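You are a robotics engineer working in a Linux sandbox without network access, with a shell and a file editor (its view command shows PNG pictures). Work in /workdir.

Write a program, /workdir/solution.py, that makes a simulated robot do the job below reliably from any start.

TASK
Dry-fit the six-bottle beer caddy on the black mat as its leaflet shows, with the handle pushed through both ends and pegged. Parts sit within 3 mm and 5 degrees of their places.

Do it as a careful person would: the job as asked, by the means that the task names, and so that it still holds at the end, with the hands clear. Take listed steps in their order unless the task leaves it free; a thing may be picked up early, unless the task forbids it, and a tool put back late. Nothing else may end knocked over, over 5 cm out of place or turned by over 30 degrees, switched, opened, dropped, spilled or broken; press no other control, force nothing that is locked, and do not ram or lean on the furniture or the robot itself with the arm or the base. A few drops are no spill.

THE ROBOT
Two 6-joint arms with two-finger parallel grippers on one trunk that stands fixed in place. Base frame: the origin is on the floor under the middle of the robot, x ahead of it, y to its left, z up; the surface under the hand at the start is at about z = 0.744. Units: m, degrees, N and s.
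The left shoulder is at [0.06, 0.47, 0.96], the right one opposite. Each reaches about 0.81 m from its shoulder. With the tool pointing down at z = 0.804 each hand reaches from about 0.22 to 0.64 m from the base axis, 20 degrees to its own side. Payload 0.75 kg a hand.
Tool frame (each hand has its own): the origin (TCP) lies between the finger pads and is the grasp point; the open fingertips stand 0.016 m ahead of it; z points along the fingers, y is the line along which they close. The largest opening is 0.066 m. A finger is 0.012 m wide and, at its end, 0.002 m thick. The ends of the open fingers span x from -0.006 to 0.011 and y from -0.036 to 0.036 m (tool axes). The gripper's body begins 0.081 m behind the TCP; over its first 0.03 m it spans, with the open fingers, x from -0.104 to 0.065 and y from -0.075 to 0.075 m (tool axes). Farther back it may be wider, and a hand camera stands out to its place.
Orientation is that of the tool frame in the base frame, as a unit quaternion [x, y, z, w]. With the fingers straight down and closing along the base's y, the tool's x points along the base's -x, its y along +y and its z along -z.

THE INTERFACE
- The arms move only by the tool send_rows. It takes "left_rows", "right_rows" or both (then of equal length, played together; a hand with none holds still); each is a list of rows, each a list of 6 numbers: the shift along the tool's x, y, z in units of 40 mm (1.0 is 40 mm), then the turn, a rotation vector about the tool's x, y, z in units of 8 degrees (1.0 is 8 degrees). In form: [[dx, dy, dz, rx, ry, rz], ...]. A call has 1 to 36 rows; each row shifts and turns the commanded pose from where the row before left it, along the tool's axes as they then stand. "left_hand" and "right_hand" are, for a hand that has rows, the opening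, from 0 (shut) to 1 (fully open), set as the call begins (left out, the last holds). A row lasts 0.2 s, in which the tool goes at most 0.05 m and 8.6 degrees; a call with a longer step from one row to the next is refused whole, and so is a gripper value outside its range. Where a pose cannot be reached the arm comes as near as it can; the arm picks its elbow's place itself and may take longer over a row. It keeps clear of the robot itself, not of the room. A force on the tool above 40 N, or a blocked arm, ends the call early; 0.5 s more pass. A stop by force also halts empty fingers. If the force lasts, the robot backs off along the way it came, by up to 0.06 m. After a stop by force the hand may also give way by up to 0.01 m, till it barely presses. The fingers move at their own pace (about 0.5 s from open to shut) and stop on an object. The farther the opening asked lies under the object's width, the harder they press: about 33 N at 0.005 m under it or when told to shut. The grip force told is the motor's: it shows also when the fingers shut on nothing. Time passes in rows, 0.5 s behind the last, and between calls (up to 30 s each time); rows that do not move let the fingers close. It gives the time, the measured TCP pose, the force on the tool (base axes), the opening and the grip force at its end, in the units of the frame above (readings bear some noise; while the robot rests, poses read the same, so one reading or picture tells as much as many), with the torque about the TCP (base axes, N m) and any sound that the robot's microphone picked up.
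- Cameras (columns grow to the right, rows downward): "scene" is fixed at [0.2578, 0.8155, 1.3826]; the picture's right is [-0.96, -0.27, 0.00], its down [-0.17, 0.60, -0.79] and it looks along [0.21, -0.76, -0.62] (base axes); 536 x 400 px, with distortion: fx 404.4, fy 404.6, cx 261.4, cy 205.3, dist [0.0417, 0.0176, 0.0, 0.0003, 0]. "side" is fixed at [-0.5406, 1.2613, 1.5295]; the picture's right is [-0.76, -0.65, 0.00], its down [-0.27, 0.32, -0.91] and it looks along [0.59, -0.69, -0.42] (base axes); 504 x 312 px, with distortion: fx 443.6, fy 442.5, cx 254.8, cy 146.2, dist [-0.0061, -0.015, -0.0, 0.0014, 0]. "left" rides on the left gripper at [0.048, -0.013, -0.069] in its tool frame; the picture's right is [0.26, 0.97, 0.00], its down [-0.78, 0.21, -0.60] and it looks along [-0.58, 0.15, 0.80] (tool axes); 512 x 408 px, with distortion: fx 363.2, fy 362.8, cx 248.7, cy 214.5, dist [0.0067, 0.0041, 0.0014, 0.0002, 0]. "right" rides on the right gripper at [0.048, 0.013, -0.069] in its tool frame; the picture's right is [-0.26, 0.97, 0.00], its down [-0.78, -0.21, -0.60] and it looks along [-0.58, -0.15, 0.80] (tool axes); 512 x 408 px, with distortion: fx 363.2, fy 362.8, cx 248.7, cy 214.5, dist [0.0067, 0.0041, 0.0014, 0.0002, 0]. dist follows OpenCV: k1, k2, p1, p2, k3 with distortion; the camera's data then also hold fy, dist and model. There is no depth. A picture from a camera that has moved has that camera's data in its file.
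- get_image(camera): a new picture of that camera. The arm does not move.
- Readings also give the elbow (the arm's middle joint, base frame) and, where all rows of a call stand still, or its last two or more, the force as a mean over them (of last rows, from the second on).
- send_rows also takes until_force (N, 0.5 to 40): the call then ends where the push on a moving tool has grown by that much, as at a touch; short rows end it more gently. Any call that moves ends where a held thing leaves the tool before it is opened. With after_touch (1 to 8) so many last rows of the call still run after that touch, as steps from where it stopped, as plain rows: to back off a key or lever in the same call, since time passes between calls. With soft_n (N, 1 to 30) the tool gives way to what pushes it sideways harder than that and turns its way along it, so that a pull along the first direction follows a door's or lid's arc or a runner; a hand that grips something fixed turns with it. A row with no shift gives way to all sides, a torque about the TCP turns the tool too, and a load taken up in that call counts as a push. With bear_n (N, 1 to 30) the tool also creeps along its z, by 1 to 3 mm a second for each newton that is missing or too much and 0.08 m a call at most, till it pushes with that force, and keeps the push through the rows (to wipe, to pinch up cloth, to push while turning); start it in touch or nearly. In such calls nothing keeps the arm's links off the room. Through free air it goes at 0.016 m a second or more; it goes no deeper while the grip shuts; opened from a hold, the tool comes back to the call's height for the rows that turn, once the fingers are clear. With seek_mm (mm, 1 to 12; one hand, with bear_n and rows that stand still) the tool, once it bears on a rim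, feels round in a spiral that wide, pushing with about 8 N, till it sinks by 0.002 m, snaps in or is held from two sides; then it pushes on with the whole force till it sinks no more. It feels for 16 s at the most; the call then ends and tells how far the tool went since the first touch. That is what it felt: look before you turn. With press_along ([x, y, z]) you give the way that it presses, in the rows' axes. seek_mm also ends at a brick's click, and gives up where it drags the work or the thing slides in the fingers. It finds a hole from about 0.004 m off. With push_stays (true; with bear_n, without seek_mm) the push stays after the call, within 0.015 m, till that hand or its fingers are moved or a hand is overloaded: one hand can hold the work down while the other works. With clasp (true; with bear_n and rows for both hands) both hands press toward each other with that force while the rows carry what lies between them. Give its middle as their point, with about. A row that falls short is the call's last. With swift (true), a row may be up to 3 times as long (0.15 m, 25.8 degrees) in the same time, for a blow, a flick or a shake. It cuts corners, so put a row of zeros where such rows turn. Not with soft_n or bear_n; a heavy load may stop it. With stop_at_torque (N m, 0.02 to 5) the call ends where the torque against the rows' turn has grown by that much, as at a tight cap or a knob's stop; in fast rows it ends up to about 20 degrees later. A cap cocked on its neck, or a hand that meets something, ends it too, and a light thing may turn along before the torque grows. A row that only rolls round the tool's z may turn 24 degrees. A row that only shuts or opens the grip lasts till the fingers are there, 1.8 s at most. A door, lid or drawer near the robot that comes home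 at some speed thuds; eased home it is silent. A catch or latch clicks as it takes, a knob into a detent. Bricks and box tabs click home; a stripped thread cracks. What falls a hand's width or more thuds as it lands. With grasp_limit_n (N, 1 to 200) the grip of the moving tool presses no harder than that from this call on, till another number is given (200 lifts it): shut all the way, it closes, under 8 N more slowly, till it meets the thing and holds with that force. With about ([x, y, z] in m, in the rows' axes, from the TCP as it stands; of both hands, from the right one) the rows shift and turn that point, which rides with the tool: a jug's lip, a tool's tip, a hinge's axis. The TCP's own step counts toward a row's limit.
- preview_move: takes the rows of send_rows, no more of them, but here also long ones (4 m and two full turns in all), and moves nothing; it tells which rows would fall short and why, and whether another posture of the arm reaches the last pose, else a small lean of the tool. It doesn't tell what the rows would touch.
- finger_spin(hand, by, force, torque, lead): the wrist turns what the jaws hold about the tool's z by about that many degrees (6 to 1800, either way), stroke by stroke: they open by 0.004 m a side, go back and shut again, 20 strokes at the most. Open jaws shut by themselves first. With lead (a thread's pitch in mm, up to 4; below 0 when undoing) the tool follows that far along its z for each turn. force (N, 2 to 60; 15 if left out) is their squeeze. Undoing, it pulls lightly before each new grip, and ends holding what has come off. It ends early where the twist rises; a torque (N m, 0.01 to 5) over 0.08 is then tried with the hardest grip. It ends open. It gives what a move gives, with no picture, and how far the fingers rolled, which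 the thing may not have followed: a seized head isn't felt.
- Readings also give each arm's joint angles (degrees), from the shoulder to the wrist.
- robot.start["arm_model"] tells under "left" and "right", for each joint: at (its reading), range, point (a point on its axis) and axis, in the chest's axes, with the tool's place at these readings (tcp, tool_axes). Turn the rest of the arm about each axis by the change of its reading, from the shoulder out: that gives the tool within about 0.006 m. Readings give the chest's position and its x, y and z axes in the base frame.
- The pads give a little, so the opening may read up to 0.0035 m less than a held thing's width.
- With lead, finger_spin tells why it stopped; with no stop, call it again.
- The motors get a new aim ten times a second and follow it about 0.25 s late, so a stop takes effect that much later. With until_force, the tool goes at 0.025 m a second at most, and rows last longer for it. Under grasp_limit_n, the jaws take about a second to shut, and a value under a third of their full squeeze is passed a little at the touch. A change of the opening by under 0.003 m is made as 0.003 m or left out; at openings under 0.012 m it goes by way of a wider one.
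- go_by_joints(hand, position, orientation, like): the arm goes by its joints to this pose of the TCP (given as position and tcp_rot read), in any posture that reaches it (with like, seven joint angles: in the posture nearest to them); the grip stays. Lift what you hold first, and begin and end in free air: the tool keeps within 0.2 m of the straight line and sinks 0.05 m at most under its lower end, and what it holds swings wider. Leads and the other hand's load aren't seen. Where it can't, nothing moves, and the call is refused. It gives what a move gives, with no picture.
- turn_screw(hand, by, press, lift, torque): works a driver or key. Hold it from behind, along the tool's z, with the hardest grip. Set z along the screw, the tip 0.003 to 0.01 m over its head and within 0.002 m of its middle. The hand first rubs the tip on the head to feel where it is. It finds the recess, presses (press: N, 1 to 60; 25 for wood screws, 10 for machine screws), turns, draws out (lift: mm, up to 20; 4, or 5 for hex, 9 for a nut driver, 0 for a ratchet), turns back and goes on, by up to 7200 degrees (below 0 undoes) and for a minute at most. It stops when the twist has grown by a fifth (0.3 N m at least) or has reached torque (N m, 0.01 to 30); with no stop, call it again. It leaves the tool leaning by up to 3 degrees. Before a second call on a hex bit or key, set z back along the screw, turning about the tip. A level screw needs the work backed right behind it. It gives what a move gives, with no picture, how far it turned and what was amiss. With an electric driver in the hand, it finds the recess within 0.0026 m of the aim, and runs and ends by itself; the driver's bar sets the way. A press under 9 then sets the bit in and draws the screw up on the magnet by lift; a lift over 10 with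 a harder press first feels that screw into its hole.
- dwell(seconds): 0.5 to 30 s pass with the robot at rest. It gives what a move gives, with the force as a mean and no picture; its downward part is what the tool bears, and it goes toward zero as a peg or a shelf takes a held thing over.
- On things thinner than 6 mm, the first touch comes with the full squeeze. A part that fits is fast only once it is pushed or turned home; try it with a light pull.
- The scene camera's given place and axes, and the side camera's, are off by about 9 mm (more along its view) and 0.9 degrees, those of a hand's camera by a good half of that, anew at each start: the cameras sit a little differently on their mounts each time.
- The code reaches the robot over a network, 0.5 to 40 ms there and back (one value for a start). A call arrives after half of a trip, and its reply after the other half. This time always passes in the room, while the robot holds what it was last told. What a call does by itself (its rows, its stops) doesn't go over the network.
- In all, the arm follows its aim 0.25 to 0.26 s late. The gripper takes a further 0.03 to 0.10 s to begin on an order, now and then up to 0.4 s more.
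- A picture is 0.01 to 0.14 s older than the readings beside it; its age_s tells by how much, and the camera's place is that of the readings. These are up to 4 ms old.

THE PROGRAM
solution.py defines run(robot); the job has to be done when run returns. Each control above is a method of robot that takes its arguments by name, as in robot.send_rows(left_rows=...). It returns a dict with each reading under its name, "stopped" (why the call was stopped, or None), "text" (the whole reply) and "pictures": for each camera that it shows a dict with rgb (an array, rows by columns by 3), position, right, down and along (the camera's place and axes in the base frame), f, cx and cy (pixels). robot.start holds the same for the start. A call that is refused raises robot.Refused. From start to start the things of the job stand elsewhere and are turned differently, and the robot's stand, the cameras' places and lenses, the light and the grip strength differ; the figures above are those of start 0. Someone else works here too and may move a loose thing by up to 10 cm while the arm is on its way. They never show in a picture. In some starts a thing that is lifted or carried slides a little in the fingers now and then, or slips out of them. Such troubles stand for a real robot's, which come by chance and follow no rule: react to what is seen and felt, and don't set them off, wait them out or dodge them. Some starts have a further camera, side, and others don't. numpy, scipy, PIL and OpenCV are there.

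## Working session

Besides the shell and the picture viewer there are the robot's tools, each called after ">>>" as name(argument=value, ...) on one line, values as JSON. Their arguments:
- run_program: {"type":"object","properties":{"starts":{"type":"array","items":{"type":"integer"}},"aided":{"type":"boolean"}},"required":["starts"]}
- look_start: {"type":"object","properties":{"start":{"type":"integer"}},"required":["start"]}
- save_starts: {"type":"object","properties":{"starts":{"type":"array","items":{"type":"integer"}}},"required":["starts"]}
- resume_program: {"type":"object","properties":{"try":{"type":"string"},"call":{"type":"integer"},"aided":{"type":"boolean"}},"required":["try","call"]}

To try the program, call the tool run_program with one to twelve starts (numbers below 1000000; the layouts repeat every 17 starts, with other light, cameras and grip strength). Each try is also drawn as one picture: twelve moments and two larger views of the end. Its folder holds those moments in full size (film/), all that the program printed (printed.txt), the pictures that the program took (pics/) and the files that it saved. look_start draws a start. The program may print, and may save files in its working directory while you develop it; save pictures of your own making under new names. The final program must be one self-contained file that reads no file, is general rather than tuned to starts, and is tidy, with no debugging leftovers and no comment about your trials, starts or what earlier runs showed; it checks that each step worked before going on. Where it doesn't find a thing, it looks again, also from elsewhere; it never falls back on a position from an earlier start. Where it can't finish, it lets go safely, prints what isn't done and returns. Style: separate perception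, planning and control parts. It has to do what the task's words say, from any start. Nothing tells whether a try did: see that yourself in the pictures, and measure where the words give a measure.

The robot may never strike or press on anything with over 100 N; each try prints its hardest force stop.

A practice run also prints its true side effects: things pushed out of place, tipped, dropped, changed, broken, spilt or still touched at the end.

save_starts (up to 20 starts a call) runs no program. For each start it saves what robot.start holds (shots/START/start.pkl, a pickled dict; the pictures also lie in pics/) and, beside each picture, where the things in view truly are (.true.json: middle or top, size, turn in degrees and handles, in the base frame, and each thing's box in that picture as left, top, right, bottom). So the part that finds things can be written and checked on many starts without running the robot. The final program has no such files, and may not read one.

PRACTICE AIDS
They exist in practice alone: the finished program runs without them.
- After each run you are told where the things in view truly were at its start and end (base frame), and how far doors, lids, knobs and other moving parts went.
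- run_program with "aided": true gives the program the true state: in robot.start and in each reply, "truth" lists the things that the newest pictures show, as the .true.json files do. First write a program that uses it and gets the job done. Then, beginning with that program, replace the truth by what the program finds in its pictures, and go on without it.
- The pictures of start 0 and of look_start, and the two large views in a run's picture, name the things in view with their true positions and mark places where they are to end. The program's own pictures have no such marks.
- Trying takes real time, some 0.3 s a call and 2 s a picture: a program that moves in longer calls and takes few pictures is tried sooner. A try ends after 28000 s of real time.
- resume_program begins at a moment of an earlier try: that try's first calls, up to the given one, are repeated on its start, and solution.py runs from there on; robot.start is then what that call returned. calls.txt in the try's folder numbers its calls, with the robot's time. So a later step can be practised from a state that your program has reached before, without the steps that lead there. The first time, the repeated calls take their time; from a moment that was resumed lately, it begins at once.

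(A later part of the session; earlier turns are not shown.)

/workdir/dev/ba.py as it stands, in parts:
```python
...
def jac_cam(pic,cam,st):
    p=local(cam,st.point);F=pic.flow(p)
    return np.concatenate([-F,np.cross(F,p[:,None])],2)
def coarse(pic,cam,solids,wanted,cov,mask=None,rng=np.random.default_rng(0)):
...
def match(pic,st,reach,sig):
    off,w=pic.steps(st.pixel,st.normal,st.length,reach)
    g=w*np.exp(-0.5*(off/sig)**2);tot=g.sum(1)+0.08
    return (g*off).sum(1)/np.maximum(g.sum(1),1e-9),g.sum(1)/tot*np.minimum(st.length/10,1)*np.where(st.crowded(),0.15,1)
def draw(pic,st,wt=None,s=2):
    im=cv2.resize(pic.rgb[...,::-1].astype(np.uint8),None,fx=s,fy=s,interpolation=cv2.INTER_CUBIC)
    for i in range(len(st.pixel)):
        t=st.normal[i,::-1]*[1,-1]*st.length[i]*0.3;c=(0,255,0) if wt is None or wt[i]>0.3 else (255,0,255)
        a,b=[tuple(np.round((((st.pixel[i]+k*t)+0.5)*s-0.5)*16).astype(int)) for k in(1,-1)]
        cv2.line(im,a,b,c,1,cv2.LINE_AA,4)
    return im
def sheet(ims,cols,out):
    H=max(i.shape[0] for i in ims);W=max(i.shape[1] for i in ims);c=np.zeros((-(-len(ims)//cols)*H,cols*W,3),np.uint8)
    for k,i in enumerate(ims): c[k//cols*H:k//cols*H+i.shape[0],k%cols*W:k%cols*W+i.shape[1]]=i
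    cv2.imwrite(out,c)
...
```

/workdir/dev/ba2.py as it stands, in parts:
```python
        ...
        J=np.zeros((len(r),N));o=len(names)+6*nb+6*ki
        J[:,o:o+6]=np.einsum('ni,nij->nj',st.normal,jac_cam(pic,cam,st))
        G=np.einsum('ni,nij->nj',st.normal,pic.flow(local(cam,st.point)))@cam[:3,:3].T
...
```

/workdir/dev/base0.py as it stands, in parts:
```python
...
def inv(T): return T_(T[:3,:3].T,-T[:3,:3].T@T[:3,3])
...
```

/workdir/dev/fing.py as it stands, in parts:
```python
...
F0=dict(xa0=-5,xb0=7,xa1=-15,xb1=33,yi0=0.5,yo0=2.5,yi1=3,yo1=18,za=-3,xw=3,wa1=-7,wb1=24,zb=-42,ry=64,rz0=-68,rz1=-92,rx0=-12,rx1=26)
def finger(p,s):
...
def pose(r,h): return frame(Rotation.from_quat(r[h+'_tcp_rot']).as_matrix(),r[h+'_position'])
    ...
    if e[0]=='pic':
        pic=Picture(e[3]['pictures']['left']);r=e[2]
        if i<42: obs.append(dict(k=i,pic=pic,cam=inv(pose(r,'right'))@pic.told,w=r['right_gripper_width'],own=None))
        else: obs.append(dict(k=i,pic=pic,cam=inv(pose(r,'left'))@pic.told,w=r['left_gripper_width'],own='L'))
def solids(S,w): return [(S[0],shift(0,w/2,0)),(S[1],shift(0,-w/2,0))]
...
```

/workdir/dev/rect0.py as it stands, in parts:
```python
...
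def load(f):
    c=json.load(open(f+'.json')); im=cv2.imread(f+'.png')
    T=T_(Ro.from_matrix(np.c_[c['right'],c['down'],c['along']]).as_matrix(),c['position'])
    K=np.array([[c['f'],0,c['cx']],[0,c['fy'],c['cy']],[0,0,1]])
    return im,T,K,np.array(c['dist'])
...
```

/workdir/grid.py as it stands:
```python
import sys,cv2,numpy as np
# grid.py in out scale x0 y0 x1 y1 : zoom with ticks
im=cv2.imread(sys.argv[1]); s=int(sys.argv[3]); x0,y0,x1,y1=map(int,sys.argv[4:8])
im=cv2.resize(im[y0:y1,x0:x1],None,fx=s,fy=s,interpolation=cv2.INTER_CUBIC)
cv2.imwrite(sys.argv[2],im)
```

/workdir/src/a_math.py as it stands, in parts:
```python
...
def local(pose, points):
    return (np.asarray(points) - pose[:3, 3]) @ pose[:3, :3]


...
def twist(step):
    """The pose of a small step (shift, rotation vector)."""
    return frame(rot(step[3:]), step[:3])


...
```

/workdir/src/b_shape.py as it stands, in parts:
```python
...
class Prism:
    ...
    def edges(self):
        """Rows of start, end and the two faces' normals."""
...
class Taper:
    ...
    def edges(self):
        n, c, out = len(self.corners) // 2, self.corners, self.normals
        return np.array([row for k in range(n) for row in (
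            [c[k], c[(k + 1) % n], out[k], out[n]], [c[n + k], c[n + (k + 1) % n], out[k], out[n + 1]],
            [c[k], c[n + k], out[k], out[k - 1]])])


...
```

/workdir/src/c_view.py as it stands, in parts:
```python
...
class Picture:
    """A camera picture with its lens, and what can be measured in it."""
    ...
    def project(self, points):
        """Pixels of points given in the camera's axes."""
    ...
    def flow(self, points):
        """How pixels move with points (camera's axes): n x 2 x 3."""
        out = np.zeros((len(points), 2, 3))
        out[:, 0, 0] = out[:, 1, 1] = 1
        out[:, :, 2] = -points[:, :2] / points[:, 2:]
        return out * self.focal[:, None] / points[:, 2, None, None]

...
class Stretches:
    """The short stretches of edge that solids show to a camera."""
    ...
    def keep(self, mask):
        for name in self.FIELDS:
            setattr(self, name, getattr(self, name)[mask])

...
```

View /workdir/v/a.png

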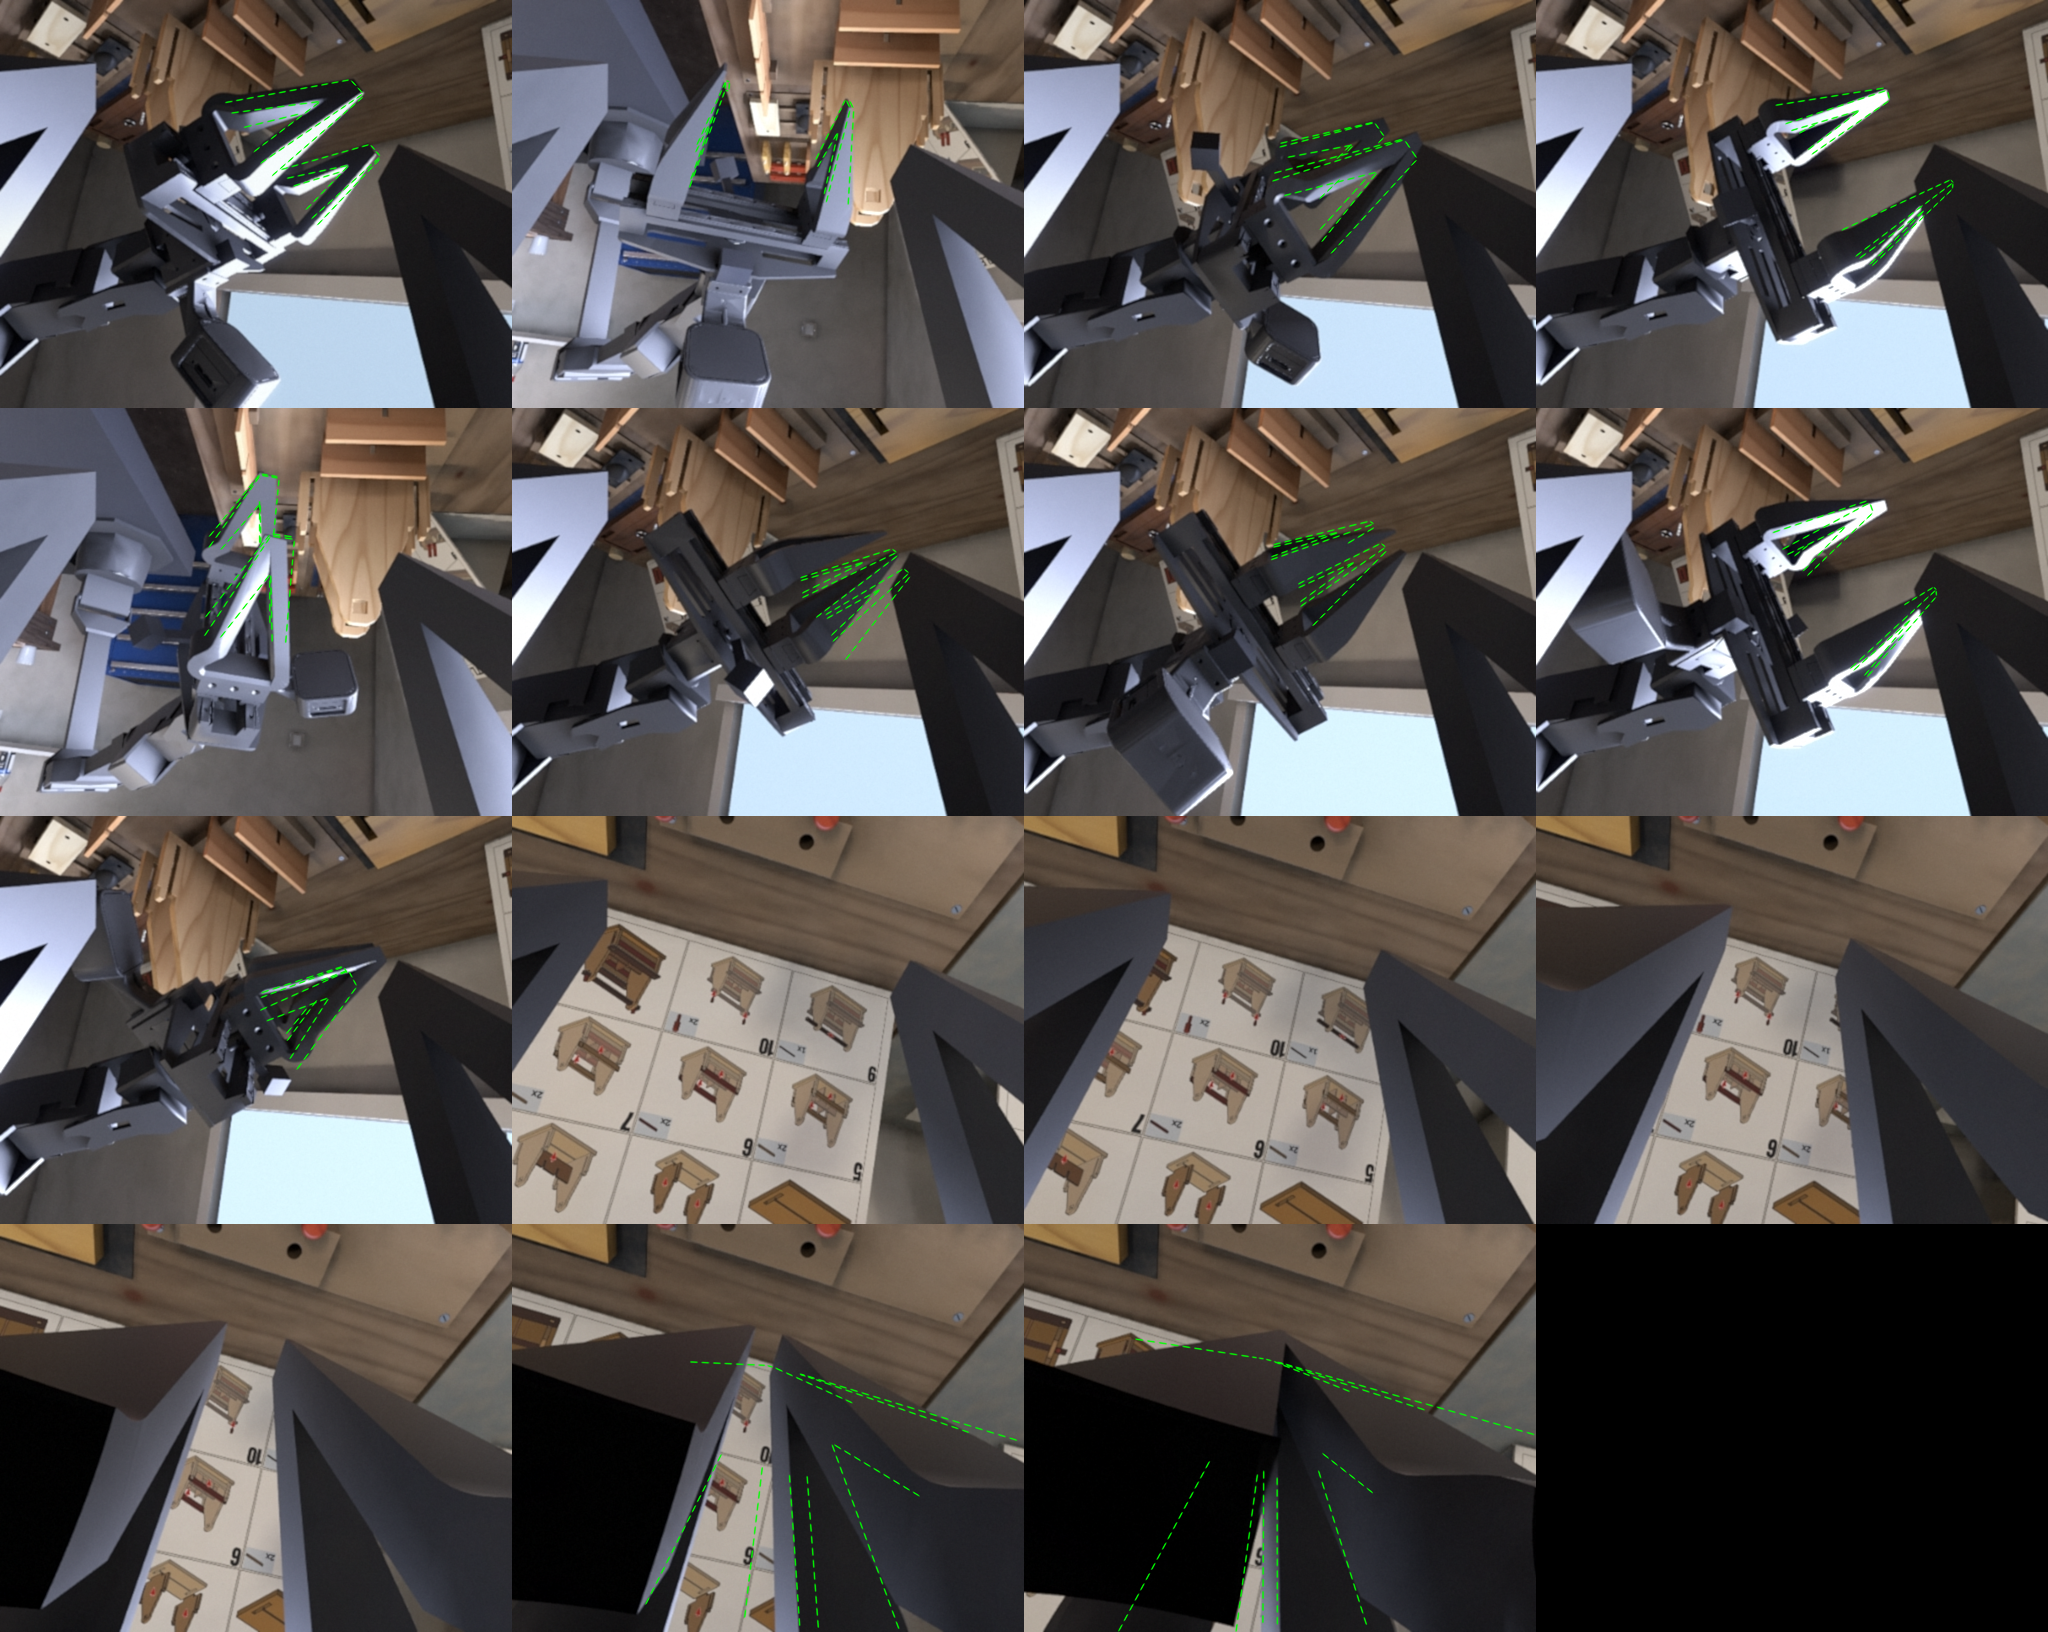

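```bash
cd /workdir && P=runs/005_start4/pics && python grid.py $P/007_left.png v/g1.png 3 160 60 390 280 && python grid.py $P/017_left.png v/g2.png 3 160 70 400 350 && python grid.py $P/024_left.png v/g3.png 3 160 90 400 310 && python grid.py $P/033_left.png v/g4.png 3 160 70 400 350 && python - <<'EOF'
import cv2,numpy as np
c=np.zeros((1500,1500,3),np.uint8)
for f,(x,y) in zip('1234',((0,0),(0,660),(750,0),(750,660))):
    i=cv2.imread(f'v/g{f}.png');i=(255*(i/255.)**0.6).astype(np.uint8);c[y:y+i.shape[0],x:x+i.shape[1]]=i
cv2.imwrite('v/a.png',c)
EOF
```

```text
(no output)
```

View /workdir/v/a.png

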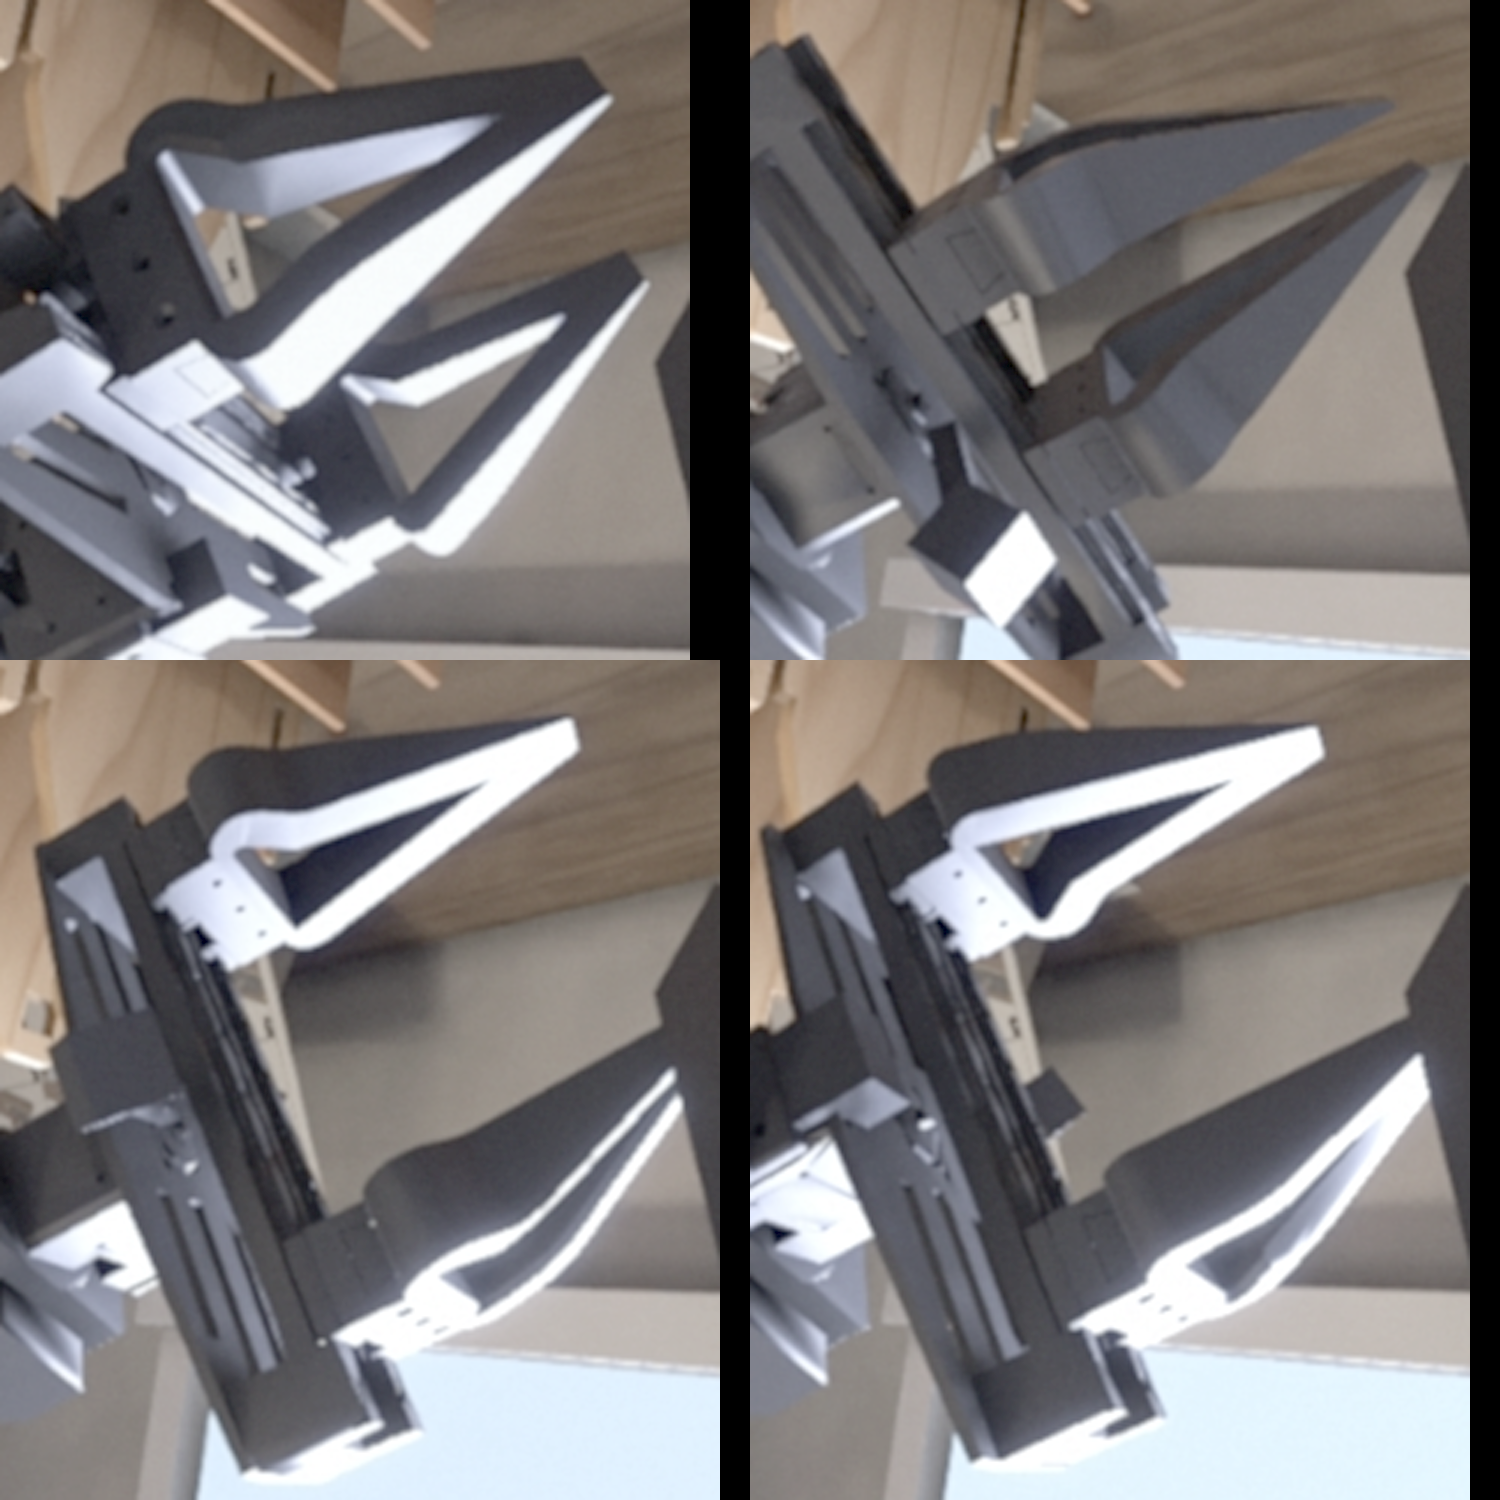

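```bash
cd /workdir && sed -i 's/if i<42/if i<33/' dev/fing.py && cat > dev/fing2.py <<'EOF'
exec(open('dev/fing.py').read().split("if __name__")[0])
from scipy.optimize import least_squares
O={o['k']:o for o in obs}
def Z(org,off,d): return {k:(np.array(v)-off+0.5)/3-0.5+org for k,v in d.items()}
# names: a=-x tip,b=+x tip,c=apex,d=window base -x,e=window base +x ; lower = inner, upper = outer ; group 0/1
M={5:Z((160,60),(0,0),{'B0':(582,58),'A0':(607,94),'a0':(613,99),'C0':(502,114),'b1':(626,251),'a1':(642,281),'A1':(649,286),'c1':(566,313),'E0':(162,153),'D0':(228,322),'e1':(343,378),'d1':(407,500)}),
13:Z((160,70),(0,660),{'b0':(572,719),'a0':(580,747),'c0':(494,779),'e0':(243,850),'d0':(300,928),'E1':(441,1278),'D1':(480,1310)}),
25:Z((160,70),(750,660),{'a0':(1317,728),'b0':(1325,755),'c0':(1236,777),'d0':(975,845),'e0':(1043,920),'A1':(1420,1055),'B1':(1428,1092),'D1':(1178,1268),'E1':(1228,1300)}),
15:Z((150,50),(0,0),{'B0':(345,232),'A0':(410,250),'C0':(362,290),'E0':(165,637),'D0':(362,668),'b1':(330,45),'a1':(380,62),'c1':(331,138),'e1':(192,307)}),
34:{'b0':(95,64),'a0':(95,106),'b1':(399,145),'a1':(378,181),'c1':(418,214)},
36:{'b0':(144,77),'a0':(142,120),'c0':(111,141),'b1':(357,134),'a1':(341,173),'c1':(375,205)},
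38:{'b0':(195,91),'a0':(188,130),'c0':(166,157),'b1':(314,122),'a1':(301,160),'c1':(328,196)},
40:{'b0':(226,98),'c0':(206,161),'b1':(286,114),'a1':(273,154),'c1':(293,185)}}
P={'a':(-5,0,16),'b':(7,0,16),'c':(3,2,0),'d':(-12,8,-58),'e':(30,8,-58),'A':(-5,2,16),'B':(7,2,16),'C':(3,6,0),'D':(-12,24,-58),'E':(30,24,-58)}
N=list(P);x0=np.array([P[n] for n in N],float).ravel()
def proj(k,cam,p,s): o=O[k];q=np.array(p)*MM;q[1]=s*(q[1]+o['w']/2);return o['pic'].project(local(cam,q))
sg={}
for k in M:
    e=[sum(np.sum((proj(k,O[k]['cam'],P[n[0]],s*(1-2*int(n[1])))-v)**2) for n,v in M[k].items()) for s in(1,-1)];sg[k]=1 if e[0]<e[1] else -1
ci={5:0,13:1,25:2,15:3,34:4,36:4,38:4,40:4}
def res(x):
    p=dict(zip(N,x[:30].reshape(-1,3)));r=[]
    for k in M:
        d=x[30+6*ci[k]:][:6];cam=O[k]['cam']@twist(d*[MM,MM,MM,DEG,DEG,DEG])
        for n,v in M[k].items(): r+=list(proj(k,cam,p[n[0]],sg[k]*(1-2*int(n[1])))-v)
    r+=list(x[30:54]/np.tile([15,15,15,3,3,3],4))+list(x[54:]/[4,4,4,.5,.5,.5])
    r+=[(p['a'][2]-16)*10,(p['b'][2]-16)*10,(p['a'][0]+5)*5]+list((x[:30]-x0)/20)
    return np.array(r)
s=least_squares(res,np.r_[x0,np.zeros(30)]);print(np.sqrt(np.mean(s.fun[:100]**2)),sg)
for n,p in zip(N,s.x[:30].reshape(-1,3)): print(n,p.round(1))
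print(s.x[30:].reshape(-1,6))
pickle.dump({k:O[k]['cam']@twist(s.x[30+6*ci[k]:][:6]*[MM,MM,MM,DEG,DEG,DEG]) for k in M},open('dev/fcams.pkl','wb'))
print([(o['k'],o['w']) for o in obs])
EOF
python dev/fing2.py
```

```text
Traceback (most recent call last):
  File "/workdir/dev/fing2.py", line 1, in <module>
    exec(open('dev/fing.py').read().split("if __name__")[0])
    ~~~~^^^^^^^^^^^^^^^^^^^^^^^^^^^^^^^^^^^^^^^^^^^^^^^^^^^^
  File "<string>", line 1
    exec(open('dev/ba.py').read().split("
                                        ^
SyntaxError: unterminated string literal (detected at line 1)
```

```bash
cd /workdir && sed -i '1s/.*/exec(open("dev\/fing.py").read().rsplit("if __name__",1)[0])/' dev/fing2.py && python dev/fing2.py
```

```text
2.1166769326434873 {5: 1, 13: -1, 25: 1, 15: 1, 34: -1, 36: -1, 38: -1, 40: -1}
a [-4.9  0.4 16. ]
b [ 4.5  0.4 16. ]
c [-1.8  2.1 -1.6]
d [-18.1   4.7 -52.7]
e [ 14.9   1.6 -50.5]
A [-5.2  4.  13.7]
B [ 3.3  6.3 13.5]
C [0.  4.5 3.4]
D [-16.9  28.4 -43.8]
E [ 12.7  31.5 -42. ]
[[ -4.777  -4.915  32.877  -3.736  -0.077   1.048]
 [ 21.315  24.37   26.844   2.432  -5.615  -6.85 ]
 [ -2.124 -26.271   5.419 -10.139  -0.892  -7.164]
 [  5.194  24.044  33.858   2.681   0.887  -1.828]
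 [ -1.385   6.491  17.69   -0.42    0.775  -0.509]]
[(5, 0.0659), (7, 0.0659), (10, 0.0659), (13, 0.0659), (15, 0.0659), (18, 0.0127), (22, 0.0127), (25, 0.0659), (30, 0.0127), (34, 0.0659), (36, 0.046), (38, 0.026), (40, 0.0129), (42, 0.0061), (44, 0.0)]
```

```bash
cd /workdir && cat >> dev/fing2.py <<'EOF'
i=0
for k in M:
    print(k,{n:tuple(s.fun[i+2*j:i+2*j+2].round(0).astype(int).tolist()) for j,n in enumerate(M[k])});i+=2*len(M[k])
EOF
python dev/fing2.py | tail -8; python - <<'EOF'
import json
for s in (4,):
  for c in('left','right'):
    d=json.load(open(f'/workdir/shots/{s}/pics/000_{c}.json'));print(d)
EOF
```

```text
5 {'B0': (-6, -1), 'A0': (-3, 2), 'a0': (0, 2), 'C0': (5, 1), 'b1': (1, -3), 'a1': (4, -2), 'A1': (-1, 1), 'c1': (1, 1), 'E0': (-2, -2), 'D0': (3, 0), 'e1': (-1, 0), 'd1': (-2, 2)}
13 {'b0': (-1, 0), 'a0': (0, 1), 'c0': (-1, 0), 'e0': (1, -1), 'd0': (0, -1), 'E1': (0, 1), 'D1': (0, 0)}
25 {'a0': (-2, 4), 'b0': (-3, 2), 'c0': (-3, 1), 'd0': (2, -1), 'e0': (3, -5), 'A1': (5, 0), 'B1': (4, -5), 'D1': (-3, 4), 'E1': (-3, -1)}
15 {'B0': (3, 1), 'A0': (0, -2), 'C0': (-4, 3), 'E0': (2, -1), 'D0': (-2, -1), 'b1': (1, -2), 'a1': (0, -2), 'c1': (1, -1), 'e1': (-1, 5)}
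34 {'b0': (1, -2), 'a0': (0, 1), 'b1': (0, 0), 'a1': (1, -2), 'c1': (2, 0)}
36 {'b0': (2, 0), 'a0': (-1, 0), 'c0': (-2, 0), 'b1': (0, 1), 'a1': (-1, -3), 'c1': (-2, -1)}
38 {'b0': (0, 0), 'a0': (-1, 2), 'c0': (2, -2), 'b1': (2, 2), 'a1': (0, 1), 'c1': (-2, -3)}
40 {'b0': (0, 1), 'c0': (-2, 3), 'b1': (1, 2), 'a1': (1, 0), 'c1': (0, 0)}
{'position': [0.2878, 0.1025, 1.1213], 'right': [-0.2549, 0.9669, 0.0158], 'down': [0.7816, 0.1964, 0.592], 'along': [0.5693, 0.1632, -0.8057], 'f': 363.2, 'cx': 248.7, 'cy': 214.5, 'fy': 362.8, 'dist': [0.0067, 0.0041, 0.0014, 0.0002, 0], 'model': 'radial', 'age_s': 0.026}
{'position': [0.2704, -0.1418, 1.1351], 'right': [0.2516, 0.9677, -0.0143], 'down': [0.7816, -0.1944, 0.5926], 'along': [0.5708, -0.1602, -0.8053], 'f': 363.2, 'cx': 248.7, 'cy': 214.5, 'fy': 362.8, 'dist': [0.0067, 0.0041, 0.0014, 0.0002, 0], 'model': 'radial', 'age_s': 0.033}
```

```bash
cd /workdir && python - <<'EOF'
s=open('dev/fing2.py').read()
s=s.replace("def proj(k,cam,p,s): o=O[k];q=np.array(p)*MM;q[1]=s*(q[1]+o['w']/2)","AL=[0]*4\ndef proj(k,cam,p,s): o=O[k];q=np.array(p)*MM;q[1]=s*(q[1]+o['w']/2*(1+AL[0]));q[0]+=s*AL[1]*MM;q[2]+=s*AL[2]*MM")
s=s.replace("    p=dict(zip(N,x[:30]","    AL[:]=x[60:];x=x[:60]\n    p=dict(zip(N,x[:30]").replace("np.zeros(30)]","np.zeros(34)]").replace("print(s.x[30:].reshape(-1,6))","print(s.x[30:60].reshape(-1,6),s.x[60:])")
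open('dev/fing2.py','w').write(s)
EOF
python dev/fing2.py
```

```text
1.9638912755994686 {5: 1, 13: -1, 25: 1, 15: 1, 34: -1, 36: -1, 38: -1, 40: -1}
a [-5.   0.5 16. ]
b [ 5.9  0.5 16. ]
c [-1.4  2.6 -4.3]
d [-20.9   5.4 -62.3]
e [ 16.9   1.8 -60. ]
A [-4.7  3.  13.8]
B [ 5.2  5.4 13.6]
C [1.3 3.3 1.8]
D [-19.   30.  -51.8]
E [ 15.   33.9 -49.8]
[[ -1.742  -0.813   3.133  -4.073  -2.913   0.049]
 [ 20.163  29.45   -0.121   1.962  -6.807  -8.086]
 [-14.594 -19.731 -24.295  -8.749  -0.084  -6.504]
 [  8.335  26.225  11.277   1.067  -0.39   -2.856]
 [ -0.745   8.941   4.708  -0.309  -0.038  -0.01 ]] [   0.162   -1.074    1.556 8444.57 ]
[(5, 0.0659), (7, 0.0659), (10, 0.0659), (13, 0.0659), (15, 0.0659), (18, 0.0127), (22, 0.0127), (25, 0.0659), (30, 0.0127), (34, 0.0659), (36, 0.046), (38, 0.026), (40, 0.0129), (42, 0.0061), (44, 0.0)]
5 {'B0': (-5, -2), 'A0': (-3, 2), 'a0': (0, 1), 'C0': (5, 1), 'b1': (1, -3), 'a1': (3, -1), 'A1': (-2, 0), 'c1': (1, 1), 'E0': (-1, -2), 'D0': (2, 0), 'e1': (0, -1), 'd1': (-3, 2)}
13 {'b0': (0, 0), 'a0': (1, 1), 'c0': (-1, 0), 'e0': (0, -1), 'd0': (0, -1), 'E1': (0, 1), 'D1': (1, 0)}
25 {'a0': (-2, 3), 'b0': (-3, 2), 'c0': (-2, 0), 'd0': (2, -1), 'e0': (2, -4), 'A1': (4, 0), 'B1': (3, -5), 'D1': (-2, 3), 'E1': (-2, 0)}
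15 {'B0': (2, 1), 'A0': (1, -2), 'C0': (-4, 3), 'E0': (1, -1), 'D0': (-1, -1), 'b1': (0, -2), 'a1': (0, -2), 'c1': (1, 0), 'e1': (-1, 5)}
34 {'b0': (0, -3), 'a0': (-1, 1), 'b1': (-1, 0), 'a1': (1, -2), 'c1': (1, -1)}
36 {'b0': (2, -1), 'a0': (0, 0), 'c0': (-3, 1), 'b1': (0, 1), 'a1': (-1, -3), 'c1': (-2, -1)}
38 {'b0': (1, -1), 'a0': (1, 2), 'c0': (2, -2), 'b1': (1, 3), 'a1': (0, 1), 'c1': (-2, -3)}
40 {'b0': (2, 0), 'c0': (-1, 3), 'b1': (1, 4), 'a1': (2, 1), 'c1': (1, 1)}
```

```bash
cd /workdir && python - <<'EOF'
s=open('dev/fing2.py').read()
s=s.replace("'C0':(362,290),","").replace("'A1':(1420,1055),'B1':(1428,1092),","").replace("np.zeros(34)])","np.zeros(34)],loss='soft_l1')").replace("    return np.array(r)","    return np.r_[r,AL[0]*1000,AL[1:]]")
open('dev/fing2.py','w').write(s)
EOF
python dev/fing2.py; python - <<'EOF'
import cv2,numpy as np
ims=[cv2.imread(f'/workdir/shots/{s}/pics/000_left.png') for s in range(12)]
ims=[cv2.resize(i,None,fx=.6,fy=.6,interpolation=cv2.INTER_AREA) for i in ims]
H=max(i.shape[0] for i in ims);W=max(i.shape[1] for i in ims);c=np.zeros((2*H,6*W,3),np.uint8)
for k,i in enumerate(ims): c[k//6*H:k//6*H+i.shape[0],k%6*W:k%6*W+i.shape[1]]=i
cv2.imwrite('/workdir/v/a.png',c)
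EOF
```

```text
0.9031985037506125 {5: 1, 13: -1, 25: 1, 15: 1, 34: -1, 36: -1, 38: -1, 40: -1}
a [-5.   0.2 16. ]
b [ 4.4  0.2 16. ]
c [-1.7  1.9 -2.1]
d [-20.6   7.8 -54.9]
e [ 15.6   7.  -54.1]
A [-5.2  2.3 15.9]
B [ 4.9  1.6 15.9]
C [ 1.2  4.5 -0.6]
D [-21.1  24.9 -54.9]
E [ 15.2  25.9 -53.7]
[[ -8.856  19.212  14.643   0.518   0.178  -2.477]
 [ -8.782  14.297  19.569  -0.142   0.043  -2.025]
 [-14.246   7.023  14.569  -1.557   0.873  -2.827]
 [  3.489  13.955  17.527  -0.973   0.854  -0.698]
 [ -1.358   6.789  18.049  -0.262   0.709  -0.04 ]] [ 0.    -0.017 -0.417  0.   ]
[(5, 0.0659), (7, 0.0659), (10, 0.0659), (13, 0.0659), (15, 0.0659), (18, 0.0127), (22, 0.0127), (25, 0.0659), (30, 0.0127), (34, 0.0659), (36, 0.046), (38, 0.026), (40, 0.0129), (42, 0.0061), (44, 0.0)]
5 {'B0': (0, 0), 'A0': (1, 0), 'a0': (-1, 0), 'C0': (0, 0), 'b1': (0, 0), 'a1': (2, 0), 'A1': (-1, 0), 'c1': (0, 0), 'E0': (-1, 0), 'D0': (0, 0), 'e1': (1, 0), 'd1': (-1, 0)}
13 {'b0': (0, 0), 'a0': (0, 0), 'c0': (0, 0), 'e0': (-1, 0), 'd0': (0, 0), 'E1': (0, 0), 'D1': (0, -1)}
25 {'a0': (0, 0), 'b0': (-1, 0), 'c0': (0, 0), 'd0': (0, -1), 'e0': (0, 0), 'D1': (-1, 0), 'E1': (1, 0)}
15 {'B0': (0, 0), 'A0': (0, 0), 'E0': (0, 0), 'D0': (0, 1), 'b1': (0, 1), 'a1': (-1, 0), 'c1': (0, 0), 'e1': (0, 0)}
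34 {'b0': (1, -2), 'a0': (0, 1), 'b1': (0, -1), 'a1': (1, -3), 'c1': (4, 0)}
36 {'b0': (2, 0), 'a0': (-1, 0), 'c0': (-1, 0), 'b1': (0, 0), 'a1': (-1, -3), 'c1': (-1, 0)}
38 {'b0': (0, -1), 'a0': (-1, 1), 'c0': (3, -2), 'b1': (1, 2), 'a1': (-1, 1), 'c1': (-2, -2)}
40 {'b0': (0, 1), 'c0': (-1, 2), 'b1': (0, 2), 'a1': (0, 0), 'c1': (0, 1)}
```

View /workdir/v/a.png

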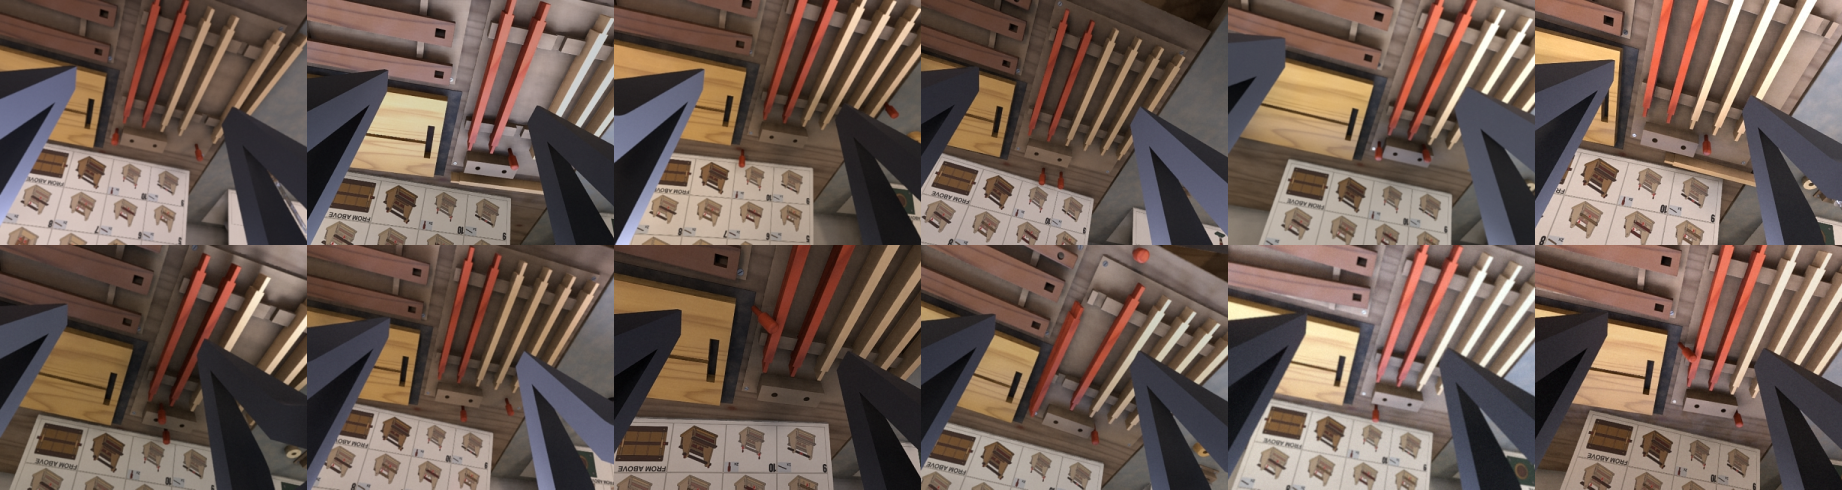

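```bash
cd /workdir && cat > dev/fing3.py <<'EOF'
exec(open("dev/fing.py").read().rsplit("if __name__",1)[0])
fc=pickle.load(open('dev/fcams.pkl','rb'))
P=dict(xa0=-5,xb0=4.6,xa1=-24,xb1=21,yi0=0.2,yo0=2.2,yi1=6.5,yo1=23,za=-2,xw=-1.5,wa1=-17,wb1=13.5)
names=list(P);P={**F0,**P}
O=[dict(o,cam=fc[o['k']],told=o['cam'],g=('own' if o['own'] else o['k'])) for o in obs if o['k'] in fc]
S=[finger(P,1),finger(P,-1)]
for s in range(17):
    st=pickle.load(open(f'shots/{s}/start.pkl','rb'))
    for h in HANDS:
        pic=Picture(st['pictures'][h]);told=inv(pose(st,h))@pic.told;w=st[h+'_gripper_width']
        cam=coarse(pic,told,solids(S,w),[0,1],np.diag([.004,.004,.008]+[.01]*3)**2)
        O.append(dict(k=(s,h),pic=pic,cam=cam,told=told,w=w,g=(s,h),own=1))
G=list(dict.fromkeys(o['g'] for o in O));N=len(names)+6*len(G);P1=dict(P)
for it,sig in enumerate((4,4,3,3,2.5,2,1.5,1.2,1,0.8,0.8)):
    S=[finger(P,1),finger(P,-1)];dS={}
    for n in names:
        q=dict(P);q[n]+=0.001;dS[n]=[(finger(q,s).edges[:,:2]-S[i].edges[:,:2])/0.001 for i,s in enumerate((1,-1))]
    H=np.zeros((N,N));g=np.zeros(N);ims=[];rs=[];seen=set()
    for o in O:
        pic,cam=o['pic'],o['cam'];st=Stretches(pic,cam,solids(S,o['w']),[0,1]);st.keep(st.point[:,2]>-0.036);r,w=match(pic,st,10,sig)
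        J=np.zeros((len(r),N));a=len(names)+6*G.index(o['g']);J[:,a:a+6]=np.einsum('ni,nij->nj',st.normal,jac_cam(pic,cam,st))
        Gr=np.einsum('ni,nij->nj',st.normal,pic.flow(local(cam,st.point)))@cam[:3,:3].T
        for i in (0,1):
            m=st.owner==i
            for ni,n in enumerate(names):
                d=dS[n][i][st.edge[m]];s=st.share[m,None];J[m,ni]=np.sum(Gr[m]*(d[:,0]*(1-s)+d[:,1]*s),1)
        w=w/1.0**2;H+=(J.T*w)@J;g+=J.T@(w*r);rs.append(np.sqrt(np.sum(w*r*r)/w.sum()));o['q']=w.mean()
        if o['g'] not in seen:
            seen.add(o['g']);pr=1/np.array([.004,.004,.008]+[.01]*3 if o['own'] else [.03]*3+[.06]*3)**2
            H[a:a+6,a:a+6]+=np.diag(pr);g[a:a+6]-=pr*gap(o['told'],cam)
        ims.append(draw(pic,st,w,s=1))
    n=len(names);H[:n,:n]+=np.eye(n)/25;g[:n]-=np.array([P[k]-P1[k] for k in names])/25
    d=np.linalg.solve(H,g)
    for ni,n in enumerate(names): P[n]+=d[ni]
    for o in O: o['cam']=o['cam']@twist(d[len(names)+6*G.index(o['g']):][:6])
print(np.mean(rs),' '.join('%s=%.2f'%(n,P[n]) for n in names))
E=np.array([gap(o['told'],o['cam'])/[MM,MM,MM,DEG,DEG,DEG] for o in O[8:]]);print(np.c_[E,[o['q'] for o in O[8:]]].round(1));print(E.mean(0),E.std(0));print(gap(O[4]['told'],O[4]['cam'])/[MM,MM,MM,DEG,DEG,DEG])
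sheet([cv2.resize(i,None,fx=.8,fy=.8,interpolation=cv2.INTER_AREA) for i in ims[:16]],4,'v/a.png');pickle.dump({o['k']:o['cam'] for o in O},open('dev/fcams2.pkl','wb'))
EOF
time python dev/fing3.py
```

```text
0.640411470628242 xa0=-1.30 xb0=8.41 xa1=-22.97 xb1=23.66 yi0=0.05 yo0=1.61 yi1=5.90 yo1=22.56 za=-6.66 xw=0.90 wa1=-12.65 wb1=16.58
[[  1.9   1.1   2.2   0.3  -1.3   0.5   0.7]
 [  1.9  -2.1 -11.3  -0.5  -0.3   0.5   0.7]
 [ -0.8   0.9  -2.6   0.6  -0.8   1.3   0.7]
 [ -4.3   3.3   0.6   0.6   0.7  -0.9   0.7]
 [ -2.3   2.2  -7.7  -0.2  -1.4   1.2   0.7]
 [  2.6   3.6 -11.3  -0.4   0.2  -0.6   0.6]
 [  3.9  -3.1   5.6  -0.4   0.1  -0.3   0.7]
 [ -9.   -1.3 -12.2  -0.    2.   -1.4   0.7]
 [  0.3   4.4  15.2  -0.    0.4  -0.4   0.7]
 [  1.6  -3.5 -14.2  -0.4   1.1  -0.6   0.6]
 [  3.    7.4 -12.2   0.7  -0.5   1.1   0.7]
 [  5.5   2.9   4.6  -0.1   0.2  -0.5   0.7]
 [  7.8   5.8  -9.8  -0.5  -0.2  -0.2   0.7]
 [  0.4  -0.9   2.9   0.   -0.1   0.5   0.8]
 [ -0.3   0.1  -9.9  -0.4   0.3  -0.6   0.7]
 [  3.8  -4.2   2.8  -0.1   0.    0.3   0.7]
 [ -1.5  -2.    9.5  -0.2   0.1   0.1   0.7]
 [ -1.1  -4.6  -7.4  -0.3   0.1   0.2   0.7]
 [  2.   -1.2  -4.1  -0.4   0.4  -0.5   0.7]
 [ -2.5  -1.3   1.   -0.2  -0.3   0.3   0.7]
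 [  0.7  -0.   -5.7  -0.4  -0.3  -0.4   0.7]
 [  2.2   3.1  -3.3  -0.1   0.6  -0.4   0.6]
 [ -0.3  -1.4   3.2   0.2   0.1   1.    0.8]
 [  1.7   5.3   6.5   0.2   1.2   0.3   0.7]
 [  1.8   3.9  -2.3   0.7  -0.6   1.3   0.6]
 [ -1.4   7.9  -6.6   0.5   1.6  -1.2   0.7]
 [ -0.1  -0.6  -7.3  -0.3  -0.5   0.3   0.6]
 [  1.4   1.7   1.6   0.1   0.8  -0.1   0.7]
 [ -2.2  -1.5   3.9   0.3  -0.1  -0.4   0.7]
 [ -4.6   3.6  -9.1  -0.2   0.5   0.2   0.6]
 [ -1.3   3.2  -1.5  -0.6  -1.2   0.7   0.7]
 [ -3.2   5.4  -5.2   0.2   1.   -1.1   0.6]
 [ -5.4  -3.7 -19.1  -0.2   0.2  -0.1   0.7]
 [ -1.8   0.3 -17.5  -0.2   0.2  -0.    0.6]]
[ 0.01   1.02  -3.55  -0.055  0.118  0.01 ] [3.216 3.316 7.765 0.363 0.741 0.695]
[-0.085  6.617 13.946  1.1    0.548 -0.329]
real	0m7.:00s
user	0m14.522s
sys	0m1.058s
```

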